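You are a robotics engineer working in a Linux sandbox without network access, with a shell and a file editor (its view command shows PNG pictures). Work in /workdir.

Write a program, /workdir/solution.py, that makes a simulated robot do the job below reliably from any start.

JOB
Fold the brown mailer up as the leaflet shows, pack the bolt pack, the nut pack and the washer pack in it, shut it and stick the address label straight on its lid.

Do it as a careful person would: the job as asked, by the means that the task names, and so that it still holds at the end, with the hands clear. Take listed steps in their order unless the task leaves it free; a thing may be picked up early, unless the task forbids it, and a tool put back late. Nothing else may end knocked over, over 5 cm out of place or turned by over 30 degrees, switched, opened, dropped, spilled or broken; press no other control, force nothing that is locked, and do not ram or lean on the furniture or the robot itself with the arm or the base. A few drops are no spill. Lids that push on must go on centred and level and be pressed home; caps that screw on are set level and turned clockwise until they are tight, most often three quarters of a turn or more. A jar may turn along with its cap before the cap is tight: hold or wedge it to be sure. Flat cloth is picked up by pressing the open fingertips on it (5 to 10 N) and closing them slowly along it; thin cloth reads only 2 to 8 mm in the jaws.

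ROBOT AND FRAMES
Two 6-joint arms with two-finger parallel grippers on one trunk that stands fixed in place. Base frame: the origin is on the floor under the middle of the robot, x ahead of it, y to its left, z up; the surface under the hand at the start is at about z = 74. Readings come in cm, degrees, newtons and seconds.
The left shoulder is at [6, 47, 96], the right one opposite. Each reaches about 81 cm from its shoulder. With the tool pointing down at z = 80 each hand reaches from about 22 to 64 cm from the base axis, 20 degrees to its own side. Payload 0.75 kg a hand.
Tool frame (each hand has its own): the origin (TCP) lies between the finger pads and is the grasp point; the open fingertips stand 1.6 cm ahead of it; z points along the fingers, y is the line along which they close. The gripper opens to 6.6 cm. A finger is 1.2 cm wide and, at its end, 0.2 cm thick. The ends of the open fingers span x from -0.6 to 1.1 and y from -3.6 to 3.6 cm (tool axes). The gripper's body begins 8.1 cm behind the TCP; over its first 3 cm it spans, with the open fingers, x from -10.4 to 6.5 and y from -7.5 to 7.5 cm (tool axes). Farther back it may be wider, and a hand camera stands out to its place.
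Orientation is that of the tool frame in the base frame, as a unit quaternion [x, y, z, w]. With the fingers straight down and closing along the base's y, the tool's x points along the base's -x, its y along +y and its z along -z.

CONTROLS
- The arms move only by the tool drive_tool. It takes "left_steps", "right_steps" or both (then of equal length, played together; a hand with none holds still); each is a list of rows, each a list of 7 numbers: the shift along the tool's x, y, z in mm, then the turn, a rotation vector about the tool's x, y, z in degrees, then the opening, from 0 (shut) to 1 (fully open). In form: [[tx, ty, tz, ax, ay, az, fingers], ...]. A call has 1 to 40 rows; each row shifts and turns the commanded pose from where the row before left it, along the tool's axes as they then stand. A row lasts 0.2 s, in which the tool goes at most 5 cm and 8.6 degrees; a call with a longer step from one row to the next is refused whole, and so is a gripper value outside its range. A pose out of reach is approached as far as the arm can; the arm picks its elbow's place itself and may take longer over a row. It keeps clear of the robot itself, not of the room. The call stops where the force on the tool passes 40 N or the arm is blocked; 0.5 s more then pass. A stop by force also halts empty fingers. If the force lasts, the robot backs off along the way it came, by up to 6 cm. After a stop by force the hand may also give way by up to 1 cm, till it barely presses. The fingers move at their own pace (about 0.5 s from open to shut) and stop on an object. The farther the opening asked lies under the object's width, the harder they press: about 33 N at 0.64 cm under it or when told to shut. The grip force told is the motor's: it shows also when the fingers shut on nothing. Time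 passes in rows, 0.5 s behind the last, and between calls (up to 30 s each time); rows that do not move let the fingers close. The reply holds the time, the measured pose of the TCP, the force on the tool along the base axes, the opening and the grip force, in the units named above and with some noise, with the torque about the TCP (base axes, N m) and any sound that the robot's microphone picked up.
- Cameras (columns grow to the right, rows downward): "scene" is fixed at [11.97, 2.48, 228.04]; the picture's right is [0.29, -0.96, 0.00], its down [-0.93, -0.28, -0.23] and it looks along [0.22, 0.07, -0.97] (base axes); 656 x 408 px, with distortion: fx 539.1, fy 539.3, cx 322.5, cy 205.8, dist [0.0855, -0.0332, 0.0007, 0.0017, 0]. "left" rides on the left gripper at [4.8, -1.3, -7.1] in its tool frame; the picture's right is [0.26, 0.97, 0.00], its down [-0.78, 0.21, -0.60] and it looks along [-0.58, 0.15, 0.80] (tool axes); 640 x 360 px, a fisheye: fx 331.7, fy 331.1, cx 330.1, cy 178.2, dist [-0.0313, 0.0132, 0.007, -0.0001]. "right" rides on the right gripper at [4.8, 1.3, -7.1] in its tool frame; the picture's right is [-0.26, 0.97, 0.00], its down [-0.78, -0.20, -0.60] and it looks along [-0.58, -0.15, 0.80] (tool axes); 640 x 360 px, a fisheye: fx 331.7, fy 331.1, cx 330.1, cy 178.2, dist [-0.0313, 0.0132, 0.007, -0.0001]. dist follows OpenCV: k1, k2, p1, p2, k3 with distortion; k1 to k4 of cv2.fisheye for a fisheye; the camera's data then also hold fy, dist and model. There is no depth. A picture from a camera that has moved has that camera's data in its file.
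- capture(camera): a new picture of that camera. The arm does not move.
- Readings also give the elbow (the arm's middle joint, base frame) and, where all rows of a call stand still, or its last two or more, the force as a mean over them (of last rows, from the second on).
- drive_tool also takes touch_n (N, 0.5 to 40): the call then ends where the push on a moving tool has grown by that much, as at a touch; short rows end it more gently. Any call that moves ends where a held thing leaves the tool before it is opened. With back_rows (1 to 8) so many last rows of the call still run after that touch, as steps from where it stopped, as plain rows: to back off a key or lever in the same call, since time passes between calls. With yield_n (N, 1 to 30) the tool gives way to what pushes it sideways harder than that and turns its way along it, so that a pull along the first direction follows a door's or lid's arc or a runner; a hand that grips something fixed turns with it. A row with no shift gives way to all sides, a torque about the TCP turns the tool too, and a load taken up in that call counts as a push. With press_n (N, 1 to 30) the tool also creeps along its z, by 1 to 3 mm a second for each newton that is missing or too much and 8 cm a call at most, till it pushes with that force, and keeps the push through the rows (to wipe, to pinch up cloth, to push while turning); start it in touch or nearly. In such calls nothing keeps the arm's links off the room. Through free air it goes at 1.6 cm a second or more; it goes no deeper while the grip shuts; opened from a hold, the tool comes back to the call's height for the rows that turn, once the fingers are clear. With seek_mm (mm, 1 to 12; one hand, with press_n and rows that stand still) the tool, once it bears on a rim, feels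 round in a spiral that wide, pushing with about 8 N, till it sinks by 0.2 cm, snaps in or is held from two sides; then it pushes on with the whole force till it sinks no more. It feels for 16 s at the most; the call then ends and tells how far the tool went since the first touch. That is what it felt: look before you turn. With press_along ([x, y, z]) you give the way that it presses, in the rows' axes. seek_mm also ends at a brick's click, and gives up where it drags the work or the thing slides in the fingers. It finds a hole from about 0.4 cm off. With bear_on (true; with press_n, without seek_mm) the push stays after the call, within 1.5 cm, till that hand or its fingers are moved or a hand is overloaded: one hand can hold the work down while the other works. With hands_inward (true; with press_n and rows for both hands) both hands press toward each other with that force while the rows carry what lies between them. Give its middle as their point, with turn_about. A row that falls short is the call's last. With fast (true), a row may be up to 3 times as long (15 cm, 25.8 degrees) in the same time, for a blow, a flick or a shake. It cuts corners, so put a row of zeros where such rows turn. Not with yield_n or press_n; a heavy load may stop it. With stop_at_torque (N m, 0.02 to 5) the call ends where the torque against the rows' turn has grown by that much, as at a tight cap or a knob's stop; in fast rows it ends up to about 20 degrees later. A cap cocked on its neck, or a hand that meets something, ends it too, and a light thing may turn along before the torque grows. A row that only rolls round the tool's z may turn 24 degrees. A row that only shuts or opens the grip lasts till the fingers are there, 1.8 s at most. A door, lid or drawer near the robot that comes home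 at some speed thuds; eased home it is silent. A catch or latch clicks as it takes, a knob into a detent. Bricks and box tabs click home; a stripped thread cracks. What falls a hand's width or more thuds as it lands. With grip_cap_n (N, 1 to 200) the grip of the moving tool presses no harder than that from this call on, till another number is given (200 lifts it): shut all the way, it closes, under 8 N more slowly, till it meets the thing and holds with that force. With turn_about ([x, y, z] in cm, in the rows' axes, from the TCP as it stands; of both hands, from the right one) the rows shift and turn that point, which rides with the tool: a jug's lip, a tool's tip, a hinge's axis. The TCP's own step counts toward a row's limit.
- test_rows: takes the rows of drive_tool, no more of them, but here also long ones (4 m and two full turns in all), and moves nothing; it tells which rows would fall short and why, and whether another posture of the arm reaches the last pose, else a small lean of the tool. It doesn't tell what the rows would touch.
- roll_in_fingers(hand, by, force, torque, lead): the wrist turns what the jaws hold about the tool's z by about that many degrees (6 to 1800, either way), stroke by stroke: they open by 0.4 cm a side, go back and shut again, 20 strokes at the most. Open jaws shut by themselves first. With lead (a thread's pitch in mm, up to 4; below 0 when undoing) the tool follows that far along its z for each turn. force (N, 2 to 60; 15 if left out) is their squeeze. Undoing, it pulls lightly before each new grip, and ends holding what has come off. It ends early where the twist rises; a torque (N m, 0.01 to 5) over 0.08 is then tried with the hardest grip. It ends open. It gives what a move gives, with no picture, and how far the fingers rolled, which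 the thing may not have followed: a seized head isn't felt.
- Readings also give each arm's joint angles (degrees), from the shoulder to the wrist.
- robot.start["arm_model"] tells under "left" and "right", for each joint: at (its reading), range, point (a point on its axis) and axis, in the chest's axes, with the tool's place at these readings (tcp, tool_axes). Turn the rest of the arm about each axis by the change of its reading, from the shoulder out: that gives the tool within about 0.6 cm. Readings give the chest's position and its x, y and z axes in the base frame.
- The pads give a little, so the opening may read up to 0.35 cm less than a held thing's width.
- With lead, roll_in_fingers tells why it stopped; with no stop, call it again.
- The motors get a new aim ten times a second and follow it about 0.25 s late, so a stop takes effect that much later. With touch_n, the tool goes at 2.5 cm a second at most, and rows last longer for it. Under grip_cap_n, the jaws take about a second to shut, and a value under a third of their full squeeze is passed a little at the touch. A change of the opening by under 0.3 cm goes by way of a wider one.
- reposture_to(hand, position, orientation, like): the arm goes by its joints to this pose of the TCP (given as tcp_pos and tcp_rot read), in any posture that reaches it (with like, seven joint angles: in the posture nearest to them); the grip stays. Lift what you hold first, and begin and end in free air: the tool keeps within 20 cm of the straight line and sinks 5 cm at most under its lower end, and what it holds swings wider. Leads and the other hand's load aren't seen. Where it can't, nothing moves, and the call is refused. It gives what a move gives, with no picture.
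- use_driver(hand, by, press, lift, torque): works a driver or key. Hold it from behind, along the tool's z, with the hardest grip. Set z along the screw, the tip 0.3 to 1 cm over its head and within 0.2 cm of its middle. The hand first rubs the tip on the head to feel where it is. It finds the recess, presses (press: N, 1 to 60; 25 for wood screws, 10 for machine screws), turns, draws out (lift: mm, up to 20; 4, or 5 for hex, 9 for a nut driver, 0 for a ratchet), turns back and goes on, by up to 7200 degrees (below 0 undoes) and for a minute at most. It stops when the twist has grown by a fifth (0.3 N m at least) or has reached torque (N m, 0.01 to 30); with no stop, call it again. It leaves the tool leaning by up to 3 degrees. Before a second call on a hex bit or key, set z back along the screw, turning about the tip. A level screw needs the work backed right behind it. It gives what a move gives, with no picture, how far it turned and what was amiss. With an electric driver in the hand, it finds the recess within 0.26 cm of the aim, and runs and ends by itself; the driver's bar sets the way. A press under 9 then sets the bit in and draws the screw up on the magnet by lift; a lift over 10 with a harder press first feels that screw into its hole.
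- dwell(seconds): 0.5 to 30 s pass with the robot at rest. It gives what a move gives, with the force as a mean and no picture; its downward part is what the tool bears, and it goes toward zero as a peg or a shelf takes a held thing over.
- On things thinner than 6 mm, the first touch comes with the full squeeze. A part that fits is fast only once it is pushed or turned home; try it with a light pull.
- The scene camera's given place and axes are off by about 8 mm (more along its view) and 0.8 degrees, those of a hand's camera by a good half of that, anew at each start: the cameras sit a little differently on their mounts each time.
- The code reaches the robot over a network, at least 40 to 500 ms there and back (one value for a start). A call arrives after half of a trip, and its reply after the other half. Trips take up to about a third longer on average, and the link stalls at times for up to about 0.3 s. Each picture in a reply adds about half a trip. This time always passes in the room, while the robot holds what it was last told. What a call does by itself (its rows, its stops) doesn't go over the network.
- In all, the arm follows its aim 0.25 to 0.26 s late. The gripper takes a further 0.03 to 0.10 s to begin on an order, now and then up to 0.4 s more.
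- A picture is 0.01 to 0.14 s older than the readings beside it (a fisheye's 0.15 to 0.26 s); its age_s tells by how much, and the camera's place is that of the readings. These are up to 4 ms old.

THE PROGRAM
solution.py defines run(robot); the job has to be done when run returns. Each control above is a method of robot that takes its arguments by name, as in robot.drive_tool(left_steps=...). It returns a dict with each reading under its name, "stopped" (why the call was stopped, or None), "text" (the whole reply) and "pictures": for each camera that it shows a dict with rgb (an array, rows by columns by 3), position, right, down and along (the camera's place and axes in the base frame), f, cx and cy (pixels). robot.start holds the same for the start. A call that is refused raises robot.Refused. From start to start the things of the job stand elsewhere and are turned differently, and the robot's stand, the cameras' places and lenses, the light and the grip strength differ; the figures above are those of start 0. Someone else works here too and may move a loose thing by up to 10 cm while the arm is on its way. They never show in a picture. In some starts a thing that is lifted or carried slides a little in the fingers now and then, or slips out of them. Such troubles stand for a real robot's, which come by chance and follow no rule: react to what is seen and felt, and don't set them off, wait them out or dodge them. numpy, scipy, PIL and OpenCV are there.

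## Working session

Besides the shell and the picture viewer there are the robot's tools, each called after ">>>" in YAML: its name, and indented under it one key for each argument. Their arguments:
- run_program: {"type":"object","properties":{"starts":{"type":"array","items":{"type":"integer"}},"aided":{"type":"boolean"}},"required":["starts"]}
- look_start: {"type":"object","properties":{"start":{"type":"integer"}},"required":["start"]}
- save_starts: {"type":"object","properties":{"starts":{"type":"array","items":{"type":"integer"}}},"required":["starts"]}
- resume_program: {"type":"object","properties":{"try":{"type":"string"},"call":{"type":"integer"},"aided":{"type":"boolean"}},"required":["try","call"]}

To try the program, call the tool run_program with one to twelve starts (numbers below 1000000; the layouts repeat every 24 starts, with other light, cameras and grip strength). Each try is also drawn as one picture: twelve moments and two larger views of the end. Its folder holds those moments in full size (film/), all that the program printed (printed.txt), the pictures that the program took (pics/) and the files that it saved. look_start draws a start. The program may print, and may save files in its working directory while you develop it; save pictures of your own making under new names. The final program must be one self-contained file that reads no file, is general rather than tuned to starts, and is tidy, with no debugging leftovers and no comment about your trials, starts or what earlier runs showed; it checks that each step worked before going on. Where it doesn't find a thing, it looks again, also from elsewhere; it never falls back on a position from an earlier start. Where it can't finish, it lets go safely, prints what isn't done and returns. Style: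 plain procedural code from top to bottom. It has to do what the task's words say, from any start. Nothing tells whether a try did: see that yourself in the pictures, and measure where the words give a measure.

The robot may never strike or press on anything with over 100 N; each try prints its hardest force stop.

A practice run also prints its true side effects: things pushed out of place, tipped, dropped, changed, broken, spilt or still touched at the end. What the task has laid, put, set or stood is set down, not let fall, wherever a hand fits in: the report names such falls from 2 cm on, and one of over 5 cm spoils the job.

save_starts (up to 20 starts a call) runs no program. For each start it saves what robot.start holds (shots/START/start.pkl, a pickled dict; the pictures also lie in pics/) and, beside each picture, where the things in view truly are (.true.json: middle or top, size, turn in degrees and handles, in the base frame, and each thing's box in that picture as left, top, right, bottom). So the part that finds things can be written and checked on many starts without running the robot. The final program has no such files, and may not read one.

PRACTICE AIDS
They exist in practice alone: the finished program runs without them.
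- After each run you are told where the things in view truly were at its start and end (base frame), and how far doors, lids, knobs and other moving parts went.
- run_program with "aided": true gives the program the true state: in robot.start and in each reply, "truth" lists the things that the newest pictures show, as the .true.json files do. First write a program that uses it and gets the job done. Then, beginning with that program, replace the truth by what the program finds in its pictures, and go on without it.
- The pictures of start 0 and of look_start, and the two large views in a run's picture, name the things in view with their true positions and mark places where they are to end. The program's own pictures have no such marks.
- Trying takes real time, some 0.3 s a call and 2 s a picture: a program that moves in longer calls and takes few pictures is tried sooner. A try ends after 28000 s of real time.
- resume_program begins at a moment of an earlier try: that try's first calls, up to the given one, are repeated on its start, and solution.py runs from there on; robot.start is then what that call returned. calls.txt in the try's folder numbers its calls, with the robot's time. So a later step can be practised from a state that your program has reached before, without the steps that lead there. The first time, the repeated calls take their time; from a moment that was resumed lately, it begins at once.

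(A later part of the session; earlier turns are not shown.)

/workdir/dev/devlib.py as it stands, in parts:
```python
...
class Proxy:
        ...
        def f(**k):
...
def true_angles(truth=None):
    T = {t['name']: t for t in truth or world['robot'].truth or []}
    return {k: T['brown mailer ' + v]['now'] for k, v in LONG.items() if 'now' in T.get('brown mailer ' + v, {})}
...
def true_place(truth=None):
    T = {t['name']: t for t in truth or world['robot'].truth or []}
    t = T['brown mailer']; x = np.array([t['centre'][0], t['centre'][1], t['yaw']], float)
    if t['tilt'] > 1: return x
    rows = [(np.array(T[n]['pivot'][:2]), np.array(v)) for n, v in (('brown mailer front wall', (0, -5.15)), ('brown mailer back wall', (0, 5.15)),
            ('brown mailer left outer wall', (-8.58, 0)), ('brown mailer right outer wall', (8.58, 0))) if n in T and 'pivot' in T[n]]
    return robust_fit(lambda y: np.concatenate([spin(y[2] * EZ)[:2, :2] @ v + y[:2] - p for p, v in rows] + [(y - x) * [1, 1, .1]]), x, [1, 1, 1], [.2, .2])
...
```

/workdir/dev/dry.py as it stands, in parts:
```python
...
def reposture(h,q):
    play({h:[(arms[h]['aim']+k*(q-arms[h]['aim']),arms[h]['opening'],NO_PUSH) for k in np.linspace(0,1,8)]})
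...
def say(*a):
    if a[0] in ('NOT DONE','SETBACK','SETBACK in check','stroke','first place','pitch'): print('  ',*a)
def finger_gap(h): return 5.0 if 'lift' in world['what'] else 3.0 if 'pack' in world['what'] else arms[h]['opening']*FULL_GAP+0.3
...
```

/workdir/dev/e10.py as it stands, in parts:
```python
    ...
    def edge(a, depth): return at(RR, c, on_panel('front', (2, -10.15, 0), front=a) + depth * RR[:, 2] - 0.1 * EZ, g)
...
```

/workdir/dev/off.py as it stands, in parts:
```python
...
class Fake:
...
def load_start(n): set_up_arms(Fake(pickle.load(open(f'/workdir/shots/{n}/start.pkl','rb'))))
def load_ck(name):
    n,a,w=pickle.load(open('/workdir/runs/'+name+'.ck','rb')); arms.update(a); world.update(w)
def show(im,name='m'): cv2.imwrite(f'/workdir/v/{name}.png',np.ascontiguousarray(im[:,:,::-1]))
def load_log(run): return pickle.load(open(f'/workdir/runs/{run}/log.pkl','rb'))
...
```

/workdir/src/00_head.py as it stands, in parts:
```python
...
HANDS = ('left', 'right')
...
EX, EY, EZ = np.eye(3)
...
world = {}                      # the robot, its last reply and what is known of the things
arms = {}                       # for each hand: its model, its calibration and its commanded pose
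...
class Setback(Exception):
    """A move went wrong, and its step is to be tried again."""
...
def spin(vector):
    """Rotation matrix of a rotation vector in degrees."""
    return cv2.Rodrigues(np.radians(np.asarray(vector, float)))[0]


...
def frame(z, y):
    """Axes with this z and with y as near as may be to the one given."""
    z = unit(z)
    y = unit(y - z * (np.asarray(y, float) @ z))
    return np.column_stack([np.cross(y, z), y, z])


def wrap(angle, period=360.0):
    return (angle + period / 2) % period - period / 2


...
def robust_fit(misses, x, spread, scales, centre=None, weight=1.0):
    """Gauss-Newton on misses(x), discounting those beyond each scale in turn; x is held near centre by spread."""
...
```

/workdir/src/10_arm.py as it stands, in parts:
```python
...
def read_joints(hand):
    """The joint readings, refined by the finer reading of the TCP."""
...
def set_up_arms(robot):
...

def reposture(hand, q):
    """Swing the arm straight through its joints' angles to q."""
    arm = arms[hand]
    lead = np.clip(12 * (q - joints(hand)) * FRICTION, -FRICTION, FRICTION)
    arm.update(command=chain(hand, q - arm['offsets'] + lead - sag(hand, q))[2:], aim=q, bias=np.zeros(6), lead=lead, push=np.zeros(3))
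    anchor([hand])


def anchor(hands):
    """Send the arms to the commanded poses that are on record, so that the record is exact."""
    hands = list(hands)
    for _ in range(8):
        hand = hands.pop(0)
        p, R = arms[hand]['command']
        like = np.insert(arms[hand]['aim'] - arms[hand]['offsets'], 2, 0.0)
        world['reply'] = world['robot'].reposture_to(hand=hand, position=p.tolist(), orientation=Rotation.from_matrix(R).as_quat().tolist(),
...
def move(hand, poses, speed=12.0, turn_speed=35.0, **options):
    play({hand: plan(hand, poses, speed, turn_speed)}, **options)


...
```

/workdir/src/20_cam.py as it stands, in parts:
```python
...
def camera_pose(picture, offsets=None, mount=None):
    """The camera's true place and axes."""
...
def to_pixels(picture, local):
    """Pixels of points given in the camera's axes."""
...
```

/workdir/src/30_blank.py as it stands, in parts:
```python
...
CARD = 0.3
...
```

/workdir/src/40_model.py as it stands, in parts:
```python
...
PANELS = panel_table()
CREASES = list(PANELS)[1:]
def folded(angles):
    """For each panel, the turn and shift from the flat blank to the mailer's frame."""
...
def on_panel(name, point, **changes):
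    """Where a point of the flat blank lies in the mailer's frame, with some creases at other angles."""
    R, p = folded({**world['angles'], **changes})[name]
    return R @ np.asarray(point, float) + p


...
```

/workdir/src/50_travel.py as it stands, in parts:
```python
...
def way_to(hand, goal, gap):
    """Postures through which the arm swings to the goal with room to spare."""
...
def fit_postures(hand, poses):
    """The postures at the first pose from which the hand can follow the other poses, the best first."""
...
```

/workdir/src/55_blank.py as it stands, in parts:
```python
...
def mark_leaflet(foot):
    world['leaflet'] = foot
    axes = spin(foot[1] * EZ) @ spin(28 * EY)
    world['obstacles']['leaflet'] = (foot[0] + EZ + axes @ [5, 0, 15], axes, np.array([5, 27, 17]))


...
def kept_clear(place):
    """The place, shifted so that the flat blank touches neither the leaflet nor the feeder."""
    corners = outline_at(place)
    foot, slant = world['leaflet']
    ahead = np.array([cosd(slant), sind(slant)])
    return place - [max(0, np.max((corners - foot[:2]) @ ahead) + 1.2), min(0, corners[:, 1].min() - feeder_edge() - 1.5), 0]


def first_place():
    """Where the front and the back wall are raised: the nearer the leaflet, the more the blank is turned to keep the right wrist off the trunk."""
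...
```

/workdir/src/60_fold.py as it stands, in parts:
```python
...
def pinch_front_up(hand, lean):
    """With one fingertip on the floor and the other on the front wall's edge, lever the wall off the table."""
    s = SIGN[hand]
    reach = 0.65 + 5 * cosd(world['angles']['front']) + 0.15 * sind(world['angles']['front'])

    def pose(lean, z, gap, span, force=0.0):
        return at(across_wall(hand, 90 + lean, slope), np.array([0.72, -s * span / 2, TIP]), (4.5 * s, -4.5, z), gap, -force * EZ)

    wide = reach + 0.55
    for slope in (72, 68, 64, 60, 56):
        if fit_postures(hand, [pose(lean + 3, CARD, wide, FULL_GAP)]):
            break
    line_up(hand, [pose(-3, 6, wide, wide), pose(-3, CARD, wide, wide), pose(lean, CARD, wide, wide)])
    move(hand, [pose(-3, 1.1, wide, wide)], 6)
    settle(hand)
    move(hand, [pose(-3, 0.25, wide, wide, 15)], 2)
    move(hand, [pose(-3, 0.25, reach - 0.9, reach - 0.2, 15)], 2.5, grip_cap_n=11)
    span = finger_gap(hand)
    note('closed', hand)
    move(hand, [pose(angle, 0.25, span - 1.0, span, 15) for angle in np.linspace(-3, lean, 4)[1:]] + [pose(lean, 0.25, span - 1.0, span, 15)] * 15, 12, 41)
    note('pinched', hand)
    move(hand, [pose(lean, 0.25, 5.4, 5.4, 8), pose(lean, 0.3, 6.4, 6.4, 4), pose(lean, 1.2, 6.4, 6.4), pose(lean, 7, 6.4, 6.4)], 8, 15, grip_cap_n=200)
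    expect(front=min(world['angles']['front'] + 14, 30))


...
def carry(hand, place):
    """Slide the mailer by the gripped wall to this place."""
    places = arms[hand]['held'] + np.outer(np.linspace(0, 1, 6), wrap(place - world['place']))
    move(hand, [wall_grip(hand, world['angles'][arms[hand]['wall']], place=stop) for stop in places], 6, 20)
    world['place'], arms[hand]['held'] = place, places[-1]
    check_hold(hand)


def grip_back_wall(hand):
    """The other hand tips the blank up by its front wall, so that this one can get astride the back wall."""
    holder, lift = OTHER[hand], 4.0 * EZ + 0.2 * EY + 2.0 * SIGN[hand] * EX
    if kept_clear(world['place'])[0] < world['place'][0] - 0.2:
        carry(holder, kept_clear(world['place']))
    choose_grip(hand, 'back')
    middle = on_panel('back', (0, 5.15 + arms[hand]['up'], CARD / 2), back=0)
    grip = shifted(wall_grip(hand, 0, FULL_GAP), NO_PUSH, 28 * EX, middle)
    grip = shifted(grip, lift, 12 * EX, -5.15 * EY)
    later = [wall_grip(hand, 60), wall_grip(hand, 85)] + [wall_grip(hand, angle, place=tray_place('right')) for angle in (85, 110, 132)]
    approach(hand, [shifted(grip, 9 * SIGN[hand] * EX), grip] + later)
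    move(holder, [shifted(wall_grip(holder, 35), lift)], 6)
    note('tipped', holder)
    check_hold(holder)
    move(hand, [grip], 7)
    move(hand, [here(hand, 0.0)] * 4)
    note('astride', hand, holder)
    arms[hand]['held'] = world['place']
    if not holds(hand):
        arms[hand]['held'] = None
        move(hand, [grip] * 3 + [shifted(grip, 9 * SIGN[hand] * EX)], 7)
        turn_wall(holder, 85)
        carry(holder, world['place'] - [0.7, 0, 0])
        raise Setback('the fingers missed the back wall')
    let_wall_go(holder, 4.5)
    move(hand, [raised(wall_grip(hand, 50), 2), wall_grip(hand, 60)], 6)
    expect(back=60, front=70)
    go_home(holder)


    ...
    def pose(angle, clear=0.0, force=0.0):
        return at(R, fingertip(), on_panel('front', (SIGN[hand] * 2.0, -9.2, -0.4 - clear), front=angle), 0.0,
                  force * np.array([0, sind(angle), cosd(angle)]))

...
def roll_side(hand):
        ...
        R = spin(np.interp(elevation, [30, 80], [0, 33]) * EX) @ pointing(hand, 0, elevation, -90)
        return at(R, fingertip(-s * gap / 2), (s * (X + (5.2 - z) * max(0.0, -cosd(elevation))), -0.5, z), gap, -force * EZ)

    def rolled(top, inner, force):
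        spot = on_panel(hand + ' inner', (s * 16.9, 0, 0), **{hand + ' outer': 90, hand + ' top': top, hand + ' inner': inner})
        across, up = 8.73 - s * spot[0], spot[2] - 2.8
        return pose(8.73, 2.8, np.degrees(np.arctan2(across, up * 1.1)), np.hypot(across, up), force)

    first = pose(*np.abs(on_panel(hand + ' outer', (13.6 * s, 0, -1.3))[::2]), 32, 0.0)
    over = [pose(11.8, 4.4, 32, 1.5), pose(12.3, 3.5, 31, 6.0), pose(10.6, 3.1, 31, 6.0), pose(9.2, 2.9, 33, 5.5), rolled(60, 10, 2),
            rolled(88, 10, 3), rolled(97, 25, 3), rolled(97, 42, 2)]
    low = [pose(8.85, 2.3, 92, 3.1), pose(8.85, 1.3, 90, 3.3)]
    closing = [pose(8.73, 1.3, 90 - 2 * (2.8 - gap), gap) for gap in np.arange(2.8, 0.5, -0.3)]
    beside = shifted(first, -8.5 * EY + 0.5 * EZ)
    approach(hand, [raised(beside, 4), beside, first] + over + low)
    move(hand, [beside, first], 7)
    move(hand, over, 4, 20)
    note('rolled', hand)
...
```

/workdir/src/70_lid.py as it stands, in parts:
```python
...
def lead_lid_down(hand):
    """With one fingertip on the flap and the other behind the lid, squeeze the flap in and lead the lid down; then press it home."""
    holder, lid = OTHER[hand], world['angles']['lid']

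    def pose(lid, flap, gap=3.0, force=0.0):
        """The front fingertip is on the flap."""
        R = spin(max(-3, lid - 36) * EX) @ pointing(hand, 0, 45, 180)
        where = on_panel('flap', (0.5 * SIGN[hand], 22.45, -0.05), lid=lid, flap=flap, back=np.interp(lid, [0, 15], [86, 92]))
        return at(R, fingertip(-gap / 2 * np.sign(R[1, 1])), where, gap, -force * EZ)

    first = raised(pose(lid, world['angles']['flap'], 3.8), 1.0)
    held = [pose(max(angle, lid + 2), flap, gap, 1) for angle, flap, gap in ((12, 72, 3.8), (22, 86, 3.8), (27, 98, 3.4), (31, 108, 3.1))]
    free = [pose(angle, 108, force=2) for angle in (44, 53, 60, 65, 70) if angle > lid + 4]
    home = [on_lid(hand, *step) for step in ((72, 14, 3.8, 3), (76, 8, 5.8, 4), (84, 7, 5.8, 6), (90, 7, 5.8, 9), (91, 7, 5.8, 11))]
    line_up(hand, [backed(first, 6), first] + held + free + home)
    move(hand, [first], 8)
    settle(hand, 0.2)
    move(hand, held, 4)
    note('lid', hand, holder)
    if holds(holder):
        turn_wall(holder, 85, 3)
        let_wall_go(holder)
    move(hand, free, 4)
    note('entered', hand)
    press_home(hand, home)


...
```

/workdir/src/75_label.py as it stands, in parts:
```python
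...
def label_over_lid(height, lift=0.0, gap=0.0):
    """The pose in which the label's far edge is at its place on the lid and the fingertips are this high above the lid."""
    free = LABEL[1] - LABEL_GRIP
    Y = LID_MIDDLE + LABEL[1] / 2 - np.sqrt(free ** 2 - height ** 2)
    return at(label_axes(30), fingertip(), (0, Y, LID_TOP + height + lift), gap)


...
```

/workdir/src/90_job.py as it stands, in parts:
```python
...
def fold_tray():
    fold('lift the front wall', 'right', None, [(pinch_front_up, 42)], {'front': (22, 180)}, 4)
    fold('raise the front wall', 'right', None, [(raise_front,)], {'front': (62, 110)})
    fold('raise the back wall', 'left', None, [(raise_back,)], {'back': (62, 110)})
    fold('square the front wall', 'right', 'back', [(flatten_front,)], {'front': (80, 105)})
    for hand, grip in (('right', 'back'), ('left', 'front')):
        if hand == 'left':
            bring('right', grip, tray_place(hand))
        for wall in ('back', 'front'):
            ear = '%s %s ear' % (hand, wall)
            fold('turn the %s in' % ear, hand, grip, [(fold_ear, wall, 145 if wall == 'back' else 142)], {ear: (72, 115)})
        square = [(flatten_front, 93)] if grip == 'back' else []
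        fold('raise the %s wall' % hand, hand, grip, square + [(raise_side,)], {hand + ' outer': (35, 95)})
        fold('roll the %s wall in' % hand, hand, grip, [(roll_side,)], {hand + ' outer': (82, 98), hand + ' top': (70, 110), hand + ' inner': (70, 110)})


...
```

```bash
cd /workdir; grep -A30 "^FAILED" runs/069_start1/out.txt | grep -o "in [a-z_<>]*$" | tr '\n' ' '; python3 - <<'E'
def sub(f,a,b,n=1):
    s=open(f).read(); assert s.count(a)>=1,(f,a); open(f,'w').write(s.replace(a,b) if n==0 else s.replace(a,b,n))
F='src/60_fold.py'
sub(F,"first = pose(*np.abs(on_panel(hand + ' outer', (13.6 * s, 0, -1.3))[::2]), 32, 0.0)\n    over = [","first = pose(14.4, 2.6, 29, 0.0)\n    over = [pose(13.0, 3.6, 31, 0.0), ")
sub(F,"[pose(lean, 0.25, span - 1.0, span, 15)] * 15, 12, 41)","[pose(lean, 0.25, span - 1.0, span, 13)] * 15, 12, 41)")
sub(F,"[pose(angle, 0.25, span - 1.0, span, 15) for angle","[pose(angle, 0.25, span - 1.0, span, 14) for angle")
sub(F,'''    move(hand, [pose(lean, 0.25, 5.4, 5.4, 8), pose(lean, 0.3, 6.4, 6.4, 4), pose(lean, 1.2, 6.4, 6.4), pose(lean, 7, 6.4, 6.4)], 8, 15, grip_cap_n=200)''',
'''    opening = [pose(lean, 0.3, gap, gap + 0.2, 3) for gap in np.linspace(finger_gap(hand), 6.2, 4)]
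    move(hand, [pose(lean, 0.3, span - 1.0, finger_gap(hand), 5)] * 2 + opening + [pose(lean, 1.2, 6.4, 6.4), pose(lean, 7, 6.4, 6.4)], 8, 15,
         grip_cap_n=200)''')
sub(F,'''    if kept_clear(world['place'])[0] < world['place'][0] - 0.2:
        carry(holder, kept_clear(world['place']))
''','''    carry(holder, first_place())
''')
sub(F,'''        carry(holder, world['place'] - [0.7, 0, 0])
''','''        mark_leaflet((world['leaflet'][0] - 0.8 * EX, world['leaflet'][1]))
''')
F='src/70_lid.py'
sub(F,"def pose(lid, flap, gap=3.0, force=0.0):","def pose(lid, flap, gap=2.4, force=0.0):")
sub(F,"max(-3, lid - 36)","max(-3, lid - 32)")
sub(F,"((12, 72, 3.8), (22, 86, 3.8), (27, 98, 3.4), (31, 108, 3.1))","((12, 72, 3.8), (21, 86, 3.8), (25, 100, 3.3), (27, 111, 2.85), (29, 120, 2.4))")
sub(F,"pose(angle, 108, force=2) for angle in (44, 53, 60, 65, 70)","pose(angle, 120, force=2) for angle in (42, 52, 59, 64, 69)")
F='src/10_arm.py'
sub(F,'''def reposture(hand, q):
    """Swing the arm straight through its joints' angles to q."""
    arm = arms[hand]
''','''def reposture(hand, q, splits=3):
    """Swing the arm straight through its joints' angles to q; a swing that is refused is made in halves."""
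    arm, before = arms[hand], dict(arms[hand])
''')
sub(F,'''bias=np.zeros(6), lead=lead, push=np.zeros(3))
    anchor([hand])
''','''bias=np.zeros(6), lead=lead, push=np.zeros(3))
    try:
        anchor([hand])
    except world['robot'].Refused as refusal:
        arm.update(before)
        say('refused', hand, before['aim'], q)
        if not splits:
            raise Setback(str(refusal))
        for stop in ((before['aim'] + q) / 2, q):
            reposture(hand, stop, splits - 1)
''')
F='src/90_job.py'
sub(F,"{hand + ' outer': (35, 95)}","{hand + ' outer': (38, 95)}")
E
python3 dev/dry.py 0 | tail -4;  python3 - <<'E'
exec(open('/workdir/dev/off.py').read())
for s in (1,2):
    load_start(s); load_ck('069_start%d/take_the_label'%s); log=load_log('069_start%d'%s); print([(l['n'],l['name'][:4],l['k'].get('hand')) for l in log[-5:]])
    for h in HANDS: arms[h]['aim']=log[-1]['aim'][h]
    top=6.7*.5; P=[label_over_lid(top,5)]+[label_over_lid(h) for h in (top,.4)]; q=fit_postures('right',P)
    print(arms['right']['aim'].round(),[x.round() for x in q],[x.round() for x in way_to('right',q[0],0)])
E
```

```text
in run in main in job in label_mailer in repeat in <lambda> in lay_label in approach in approach in swing_to    stroke 10 10 [ 29.97 -11.87  76.14] [ 62.29 -19.63  76.14]
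   NOT DONE lift the front wall
   pitch 25
   time 633 cpu 17
[(540, 'capt', None), (541, 'driv', None), (542, 'repo', 'left'), (543, 'dwel', None), (544, 'capt', None)]
[  1.   3. 144. -46. -38. -64.] [array([ 71.,  45.,  75., -70.,  59.,  18.]), array([  71.,   45.,   75.,  110.,  -59., -162.])] [array([ 71.,  45.,  75., -70.,  59.,  18.])]
[(555, 'capt', None), (556, 'driv', None), (557, 'repo', 'left'), (558, 'dwel', None), (559, 'capt', None)]
[-24.   2. 145. -73. -49. -55.] [array([ 73.,  46.,  72., -68.,  65.,  19.]), array([  73.,   46.,   72.,  112.,  -65., -161.])] [array([ 73.,  46.,  72., -68.,  65.,  19.])]
```

```bash
cd /workdir; mkdir -p data; cat > dev/mkdata.py <<'E'
# mkdata.py run...  -> data/<run>.pkl : tagged pictures with the state before, and the truth
exec(open('/workdir/dev/off.py').read())
import os
for d in sys.argv[1:]:
    run=os.path.basename(d.rstrip('/')); n=int(run.split('start')[1]); log=load_log(run); set_up_arms(Fake(log[0]['r'])); A0={h:dict(arms[h]) for h in HANDS}
    out=[]; last=log[0]['r']
    for i,l in enumerate(log):
        if l['name']=='capture':
            c=l['k']['camera']; p=dict(l['r']['pictures'][c],camera=c)
            if c in HANDS: world['reply']=last; p['q']=read_joints(c)
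            T={t['name']:t for t in l['r'].get('truth') or []}
            for m in log[i+1:i+6]:
                if m['name'] not in('capture','dwell'): break
                for t in m['r'].get('truth') or []: T.setdefault(t['name'],t)
            for m in log[i-1:max(0,i-6):-1]:
                for t in m['r'].get('truth') or []: T.setdefault(t['name'],t)
                if m['name'] not in('capture','dwell'): break
            out.append(dict(run=run,n=l['n'],tag=l.get('tag',''),goals=l.get('goals',[]),pic=p,world=l['world'],cal=l['cal'],aim=l['aim'],truth=list(T.values()),reply={k:v for k,v in last.items() if k not in('pictures','truth')}))
        else: last=l['r']
    pickle.dump((A0,[o for o in out if o['tag']!='beside' or o['pic']['camera']=='scene']),open('/workdir/data/%s.pkl'%run,'wb'))
E
python3 dev/mkdata.py runs/069_start* runs/068_start3; du -sh data; cat >> dev/off.py <<'E'
def cases(run,tags):
    A0,D=pickle.load(open('/workdir/data/%s.pkl'%run,'rb')); arms.update(A0); prev=None
    for d in D:
        if d['tag'] in tags:
            world.clear(); world.update(d['world']); world['reply']=d['reply']; world['angles']=dict(world['angles'])
            for h in HANDS: arms[h].update(offsets=d['cal'][h][0],mount=d['cal'][h][1],aim=d['aim'][h])
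            yield d
RUNS=sorted(f.split('/')[-1][:-4] for f in glob.glob('/workdir/data/*.pkl'))
def grid(ims,cols,scale=1.0):
    ims=[cv2.resize(i,(int(640*scale),int(360*scale)),interpolation=cv2.INTER_AREA) for i in ims]
    while len(ims)%cols: ims.append(ims[0]*0)
    show(np.vstack([np.hstack(ims[i:i+cols]) for i in range(0,len(ims),cols)]))
def tagged(im,t): im=np.ascontiguousarray(im).copy(); cv2.putText(im,t,(4,24),0,0.8,(255,255,0),2); return im
E
python3 - <<'E'
exec(open('/workdir/dev/off.py').read())
ims=[]
for k,run in enumerate(['069_start11','069_start8','069_start16','069_start17']):
    D=[d for d in cases(run,['inspect']) if d['goals']]
    ims+=[(i,tagged(d['pic']['rgb'],run[9:]+' '+d['goals'][0])) for i,d in enumerate(D[-20:]) if i%4==k]
grid([i for _,i in sorted(ims,key=lambda t:t[0])],4,0.62)
E
```

```text
753M	data
```

View /workdir/v/m.png

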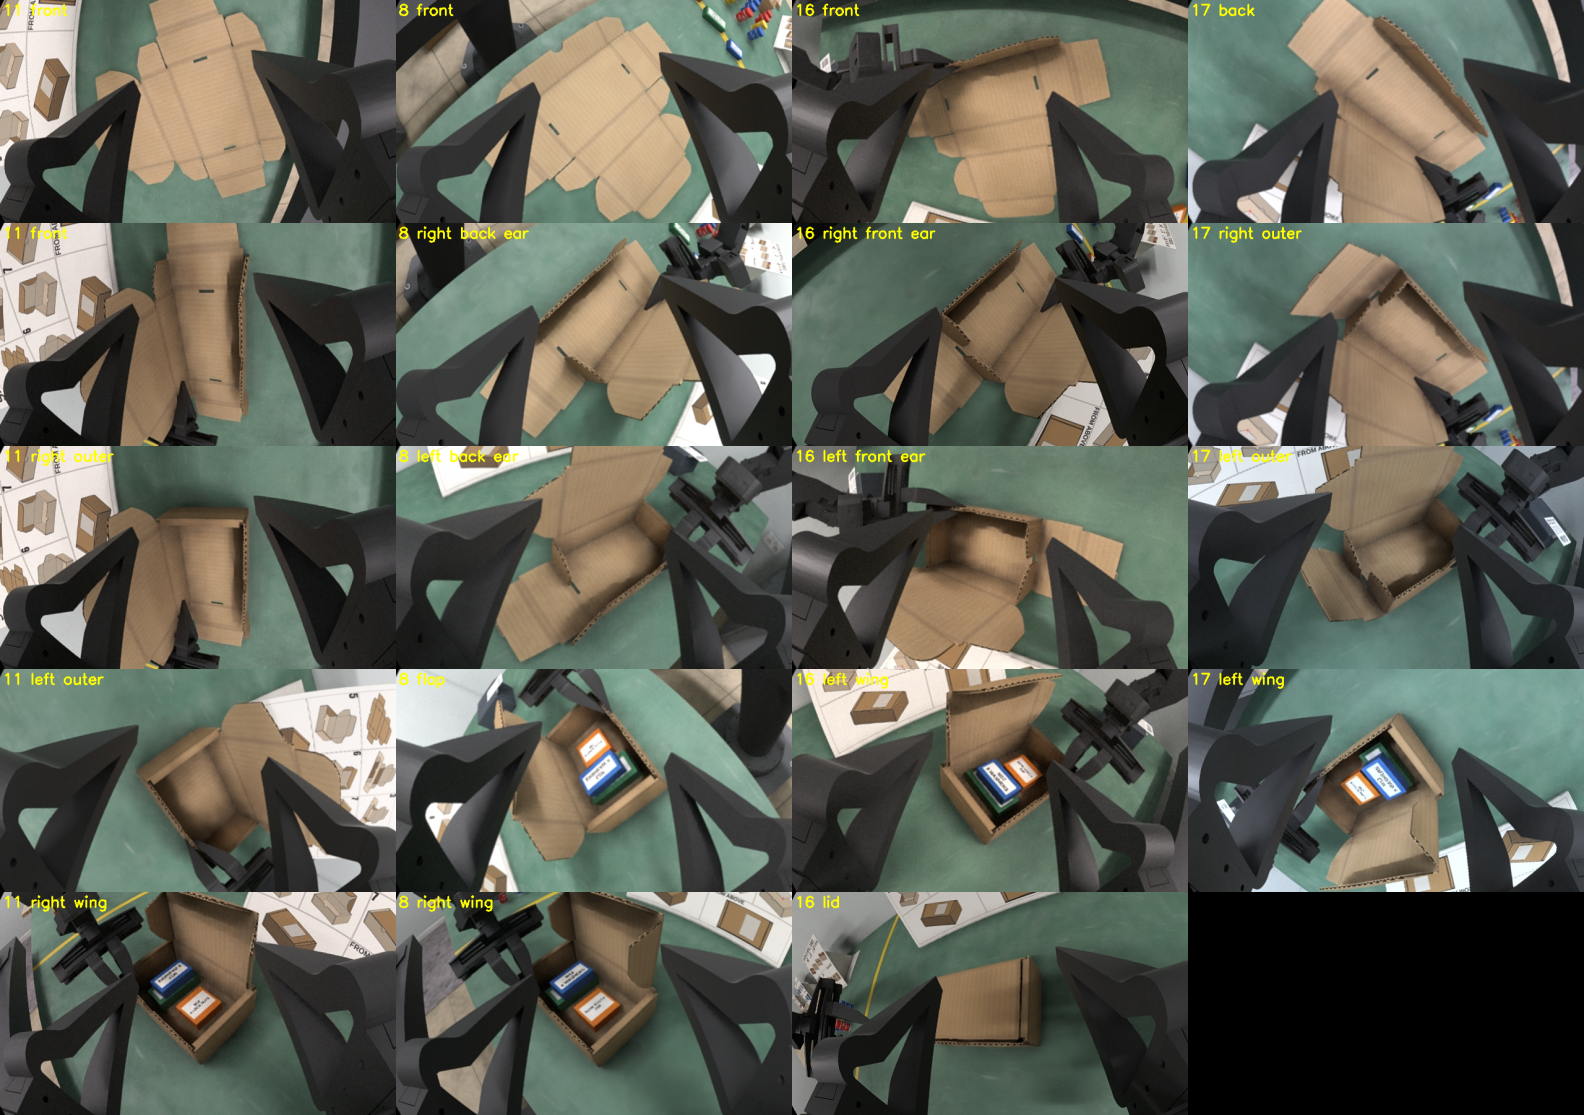

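```bash
cd /workdir; cat > src/45_track.py <<'E'
# ---------------------------------------------------------------- seeing the mailer

def rim_table(spacing=0.8):
    """Points round every panel of the flat blank: the panel's number, the point and the way out of the panel."""
    rows = []
    for number, panel in enumerate(PANELS.values()):
        for first, last, out in zip(panel['corners'], np.roll(panel['corners'], -1, axis=0), panel['out']):
            count = max(1, round(np.linalg.norm(last - first) / spacing))
            rows += [(number, *(first + (k + 0.5) / count * (last - first)), CARD / 2, *out, 0) for k in range(count)]
    rows = np.array(rows)
    return rows[:, 0].astype(int), rows[:, 1:4], rows[:, 4:]


RIM_PANELS, RIM_POINTS, RIM_OUT = rim_table()
FIRST_CREASE = 6                # a state holds x, y and yaw, a lift and two tilts, and then the creases' angles


def state_of(place, angles):
    return np.r_[place, 0, 0, 0, [angles[name] for name in CREASES]]


def panel_poses(state):
    """The turns and shifts that take the flat blank's panels to the base frame."""
    frames = folded(dict(zip(CREASES, state[FIRST_CREASE:]))).values()
    turn = spin(state[2] * EZ) @ spin([state[4], state[5], 0])
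    return turn @ np.array([R for R, _ in frames]), np.array([p for _, p in frames]) @ turn.T + [*state[:2], world['table'] + state[3]]


def placed(poses, panels, points):
    return np.einsum('nij,nj->ni', poses[0][panels], points) + poses[1][panels]


def card_depths(poses, eye, rays, margin):
    """How far each ray runs before it meets card."""
    depths = np.full(len(rays), 999.0)
    for R, p, panel in zip(*poses, PANELS.values()):
        start, along = (eye - p) @ R, rays @ R
        depth = (CARD / 2 - start[2]) / (along[:, 2] + 1e-9)
        inside = np.max((start[:2] + depth[:, None] * along[:, :2]) @ panel['out'].T - panel['reach'], axis=1) < margin
        depths = np.where(inside & (depth > 0), np.minimum(depths, depth), depths)
    return depths


def as_view(picture):
    """A picture with its camera's pose and the maps in which card is looked for."""
    r, g, b = np.moveaxis(cv2.GaussianBlur(picture['rgb'].astype(np.float32), (0, 0), 0.8), 2, 0)
    total = r + g + b + 20
    red, yellow = (r - g) / total, (g - b) / total
    card = (red > 0.033) & (yellow > 0.02) & (yellow < 0.17) & (total > 75)
    mat = (red < -0.04) & (yellow > 0) & (total > 90)
    pale = ~card & ~mat & (total > 430)
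    eye, axes = camera_pose(picture)
    return dict(picture, eye=eye, axes=axes, red=red, light=np.log(total), card=card.astype(np.float32),
                robot=cv2.erode((~card & ~mat & ~pale).astype(np.float32), np.ones((3, 3), np.uint8)),
                votes=(card - 1.5 * mat - 1.0 * pale).astype(np.float32))


def pixels_in(view, points):
    return to_pixels(view, (points - view['eye']) @ view['axes'])


def sample(image, pixels):
    pixels = np.asarray(pixels, np.float32).reshape(len(pixels), -1, 2)
    return cv2.remap(image, pixels[..., 0], pixels[..., 1], cv2.INTER_LINEAR)


def contour(view, poses):
    """The points of the panels' rims at which the view should show card end, and how they lie in it."""
    turns = poses[0][RIM_PANELS]
    out, normal = np.einsum('nij,nj->ni', turns, RIM_OUT), turns[:, :, 2]
    along = np.cross(normal, out)
    points = placed(poses, RIM_PANELS, RIM_POINTS)
    across = np.cross(along, points - view['eye'])
    across *= (np.sign(np.sum(across * out, axis=1)) / np.linalg.norm(across, axis=1))[:, None]
    face = CARD / 2 * np.sign(np.sum(across * normal, axis=1))[:, None]
    points = points + face * normal
    depth = np.linalg.norm(points - view['eye'], axis=1)
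    rays = (points - view['eye']) / depth[:, None]
    hidden = card_depths(poses, view['eye'], rays, 0.1) < depth - 0.6
    beyond = card_depths(poses, view['eye'], rays + 0.25 * across / depth[:, None], 0.1)
    pixels, ahead, aside = (pixels_in(view, points + step) for step in (0, 0.1 * along, 0.1 * across))
    length = np.linalg.norm(ahead - pixels, axis=1) + 1e-6
    normals = (ahead - pixels)[:, ::-1] * [1, -1] / length[:, None]
    normals *= np.sign(np.sum(normals * (aside - pixels), axis=1))[:, None]
    keep = ~hidden & (beyond > depth + 0.9) & np.all((pixels > 4) & (pixels < np.array(view['card'].shape[::-1]) - 5), axis=1)
    return dict(panels=RIM_PANELS[keep], points=(RIM_POINTS + face * EZ)[keep], pixels=pixels[keep], normals=normals[keep],
                length=8 * length[keep], on_card=beyond[keep] < 999)


def edges_near(view, rim, reach):
    """For each point of a contour: how far out the best edge within reach lies, how clear it is, and whether the robot hides the spot."""
    steps = np.arange(-reach - 3, reach + 4)
    spots = rim['pixels'][:, None] + steps[:, None] * rim['normals'][:, None]
    red, light, card, robot = (sample(view[name], spots) for name in ('red', 'light', 'card', 'robot'))
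    redder, lighter = ((line[:, :-4] + line[:, 1:-3] - line[:, 3:-1] - line[:, 4:]) / 2 for line in (red, light))
    strength = np.where(rim['on_card'][:, None], np.abs(lighter) / 0.4, redder / 0.12 + np.maximum(-lighter, 0) * (red[:, 4:] > -0.03))
    strength = np.maximum(strength, 0) * card[:, :-4] * (1 - robot[:, 4:])
    best = 1 + np.argmax((np.tanh(strength) * (1 - 0.4 * (steps[2:-2] / (reach + 1)) ** 2))[:, 1:-1], axis=1)
    before, peak, after = (strength[np.arange(len(best)), best + k] for k in (-1, 0, 1))
    fine = np.clip(0.5 * (before - after) / np.minimum(before - 2 * peak + after, -1e-3), -0.7, 0.7)
    return steps[2:-2][best] + fine, np.tanh(peak), robot[:, reach:reach + 7].max(axis=1) > 0.5


def agreement(views, state):
    """How well a state explains the views, and the share of its visible outline that lies on an edge."""
    poses, score, found, due = panel_poses(state), 0.0, 0.0, 1e-6
    for view in views:
        shape = np.zeros(view['votes'].shape, np.uint8)
        pixels = np.round(pixels_in(view, placed(poses, RIM_PANELS, RIM_POINTS))).astype(np.int32)
        for number in range(len(PANELS)):
            cv2.fillPoly(shape, [pixels[RIM_PANELS == number]], 1)
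        score += cv2.mean(view['votes'], shape)[0] * cv2.countNonZero(shape) / 8
        rim = contour(view, poses)
        if len(rim['panels']):
            _, strength, hidden = edges_near(view, rim, 2)
            score += np.sum((strength - 0.3) * rim['length'] * ~hidden)
            outline = rim['length'] * ~hidden * ~rim['on_card']
            found, due = found + outline @ (strength > 0.4), due + outline.sum()
    return score, found / max(due, 200)


def refine(views, state, centre, spread, reaches=(14, 8, 5, 3)):
    """Draw the state's contours onto the edges near them."""
    for reach in reaches:
        poses, matches = panel_poses(state), []
        for view in views:
            rim = contour(view, poses)
            if len(rim['panels']):
                offsets, strength, hidden = edges_near(view, rim, reach)
                weight = 0.01 * rim['length'] * strength ** 2 * (strength > 0.3) * ~hidden * np.where(rim['on_card'], 0.4, 1.0)
                matches.append((view, rim, offsets, weight))

        def misses(x):
            poses = panel_poses(x)
            return np.concatenate([np.sum((pixels_in(view, placed(poses, rim['panels'], rim['points'])) - rim['pixels']) * rim['normals'], axis=1) - offsets
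                                   for view, rim, offsets, _ in matches])

        if matches:
            state = robust_fit(misses, state, spread, [0.5 + 0.2 * reach], centre, np.concatenate([match[3] for match in matches]))
    return state


def search_place(view, state):
    """The few places within a hand's reach of this state at which its shape best covers card in the view."""
    poses = panel_poses(state)
    middles = np.array([np.r_[panel['corners'].mean(axis=0), CARD / 2] for panel in PANELS.values()])[RIM_PANELS]
    inner = placed(poses, RIM_PANELS, RIM_POINTS + 0.25 * (middles - RIM_POINTS))[::4]
    outer = placed(poses, RIM_PANELS, RIM_POINTS + 1.5 * RIM_OUT)
    rays = (outer - view['eye']) / np.linalg.norm(outer - view['eye'], axis=1, keepdims=True)
    outer = outer[card_depths(poses, view['eye'], rays, 0.8) == 999][::2]
    points = np.vstack([inner, outer]) - [*state[:2], 0]
    weights = np.r_[np.full(len(inner), 1 / len(inner)), np.full(len(outer), -0.6 / max(1, len(outer)))]
    shifts = np.array([(x, y, 0) for x in np.arange(-13, 13.1, 1.3) for y in np.arange(-13, 13.1, 1.3)]) + [*state[:2], 0]
    votes, rated = cv2.blur(view['votes'], (7, 7)), []
    for turn in np.arange(-48, 49, 8):
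        scores = sample(votes, pixels_in(view, shifts[:, None] + points @ spin(turn * EZ).T)) @ weights
        rated.append((scores.max(), np.r_[shifts[np.argmax(scores), :2], state[2] + turn, state[3:]]))
    return [found for _, found in sorted(rated, key=lambda pair: -pair[0])[:3]]


def crease_spreads(angles, worked):
    return [15.0 if name in worked else 1.2 if abs(angles[name]) < 8 else 3.0 for name in CREASES]


def track(pictures, worked=(), guesses=()):
    """The state that best explains the pictures, and how much of its outline they bear out.

    The creases that were worked on are tried at all angles; the guesses are other sets of angles to start from."""
    views, angles = [as_view(picture) for picture in pictures], world['angles']
    known = state_of(world['place'], {name: angle if abs(angle) >= 8 or name in worked else 0.0 for name, angle in angles.items()})
    spread = np.r_[2.0, 2.0, 8.0, 0.12, 0.5, 0.5, crease_spreads(angles, worked)]

    def best_of(starts):
        fits = [refine(views, start, start, spread) for start in starts]
        return max(((*agreement(views, fit), fit) for fit in fits), key=lambda rated: rated[0])

    def with_angles(state, changes):
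        return state_of(state[:3], {**dict(zip(CREASES, known[FIRST_CREASE:])), **changes})

    best = best_of([known] + [with_angles(known, guess) for guess in guesses])
    if best[1] < 0.75:
        starts = [with_angles(place, guess) for place in search_place(views[0], known) for guess in ({}, *guesses)]
        best = max(best, best_of(starts), key=lambda rated: rated[0])
    for name in worked:
        index, tries = FIRST_CREASE + CREASES.index(name), []
        for angle in np.arange(-4, 130, 4):
            tries.append(best[2].copy())
            tries[-1][index] = angle
        other = max(tries, key=lambda state: agreement(views, state)[0])
        if abs(other[index] - best[2][index]) > 4:
            other = best_of([with_angles(other, {crease: other[FIRST_CREASE + CREASES.index(crease)] for crease in worked})])
            best = other if other[0] > best[0] + 10 else best
    return best[2], best[1]


E
cat >> dev/off.py <<'E'
def overlay(p,state):
    v=as_view(p); im=np.ascontiguousarray(p['rgb']).copy(); rim=contour(v,panel_poses(state)); o,s,h=edges_near(v,rim,2)
    for px,oc,st,hh in zip(rim['pixels'],rim['on_card'],s,h): cv2.circle(im,tuple(np.round(px*8).astype(int)),12,(120,120,120) if hh else ((0,255,255) if oc else (0,255,0)) if st>.4 else (255,0,255) if oc else (255,0,0),-1,cv2.LINE_AA,3)
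    return im
EXPECT=dict(front=88,back=89,lid=92,flap=64)
E
cat > dev/t3.py <<'E'
exec(open('/workdir/dev/off.py').read())
rows=[]; bad=[]
for run in (sys.argv[1:] or RUNS):
    for d in cases(run,['inspect']):
        names=[t['name'] for t in d['truth']]
        if 'brown mailer' not in names or 'frame' not in world: continue
        tp=true_place(d['truth'])+world['frame']; A=true_angles(d['truth']); prior=dict(world['angles']); t=time.time()
        st,q=track([d['pic']],d['goals']); E=dict(zip(CREASES,st[6:])); e=st[:3]-tp; e[2]=wrap(e[2])
        g={k:(round(prior[k]),round(E[k]),round(A[k]) if k in A else '?') for k in d['goals']}
        w=max(A,key=lambda k:abs(A[k]-E[k])) if A else None
        rows.append((run,d['n'],d['goals'][:1],e,q,g,(w,round(E[w]),round(A[w])) if w else None,time.time()-t))
pickle.dump(rows,open('/tmp/rows%s.pkl'%len(sys.argv),'wb'))
if len(sys.argv)==2:
    for r in rows: print(r[1],r[3].round(1),'%.2f'%r[4],r[5],r[6],'%.1fs'%r[7])
E
python3 dev/t3.py 069_start11
```

```text
100 [0.4 1.  0.9] 0.00 {} ('left inner', 97, 0) 0.5s
117 [-1.6 -4.8  1.7] 0.12 {'front': (85, 86, 21)} ('right wing', 98, 0) 0.5s
135 [ 0.3 -0.3  0.4] 0.03 {'front': (85, 33, 39)} ('right wing', 98, 0) 0.7s
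154 [-0.5  0.2  0.4] 0.11 {'front': (85, 86, 82)} ('right top', 94, 0) 0.7s
175 [-1.  -4.5  0.4] 0.20 {'back': (88, 0, 88)} ('right wing', 98, 0) 0.7s
188 [-0.1 -0.7 -0.5] 0.23 {'front': (85, 88, 86)} ('left front ear', 89, -10) 0.7s
205 [ 0.3  0.5 -0.2] 0.35 {'right back ear': (89, 89, '?')} ('right wing', 98, -2) 0.7s
221 [-0.6  0.1  0.8] 0.36 {'right front ear': (89, 56, '?')} ('right wing', 98, -1) 0.7s
244 [ 0.2 -6.5 -3.1] 0.48 {'right outer': (89, 101, '?')} ('right wing', 98, -1) 0.7s
261 [-0.   0.   0.1] 0.45 {'right outer': (89, 89, '?'), 'right top': (94, -9, '?'), 'right inner': (85, 36, '?')} ('right wing', 98, -1) 1.2s
279 [ 0.7 -0.4  0.2] 0.41 {} ('right wing', 98, -1) 0.5s
296 [-0.2 -0.4 -0.2] 0.44 {'left back ear': (89, 89, '?')} ('left front ear', 89, -10) 0.8s
310 [ 0.8 -0.1  0.5] 0.38 {'left front ear': (89, 89, 93)} ('right wing', 98, -1) 0.7s
328 [-0.2 -0.2 -1. ] 0.43 {'left outer': (89, 20, '?')} ('left inner', 97, 1) 0.7s
345 [ 0.7 -0.2  0.7] 0.67 {'left outer': (89, 130, '?'), 'left top': (82, 82, 81), 'left inner': (97, 97, 98)} ('left wing', 94, 0) 1.3s
354 [-0.1 -0.2 -0.4] 0.68 {} ('left wing', 94, 0) 0.5s
444 [ 10.4   0.6 -16.3] 0.19 {'flap': (85, 72, '?')} ('right wing', 98, -1) 0.8s
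457 [ 0.7 -0.2  0.6] 0.58 {'left wing': (94, 94, 62)} ('right wing', 98, -1) 0.8s
470 [ 0.1 -0.  -1.9] 0.66 {'left wing': (94, 94, 94)} ('right wing', 98, -1) 0.8s
495 [ 0.   0.1 -0.2] 0.70 {'right wing': (98, 98, 63)} ('lid', 94, 1) 0.8s
508 [ 0.6 -0.2 -0.5] 0.55 {'right wing': (98, 98, 98)} ('lid', 94, 0) 0.7s
527 [-0.2 -0.1 -0.2] 1.00 {'lid': (94, 105, 93)} ('lid', 105, 93) 0.4s
553 [-0.  -0.2  0. ] 1.00 {} ('front', 87, 85) 0.1s
580 [ 0.3 -0.1  0.4] 0.99 {} ('back', 91, 88) 0.1s
```

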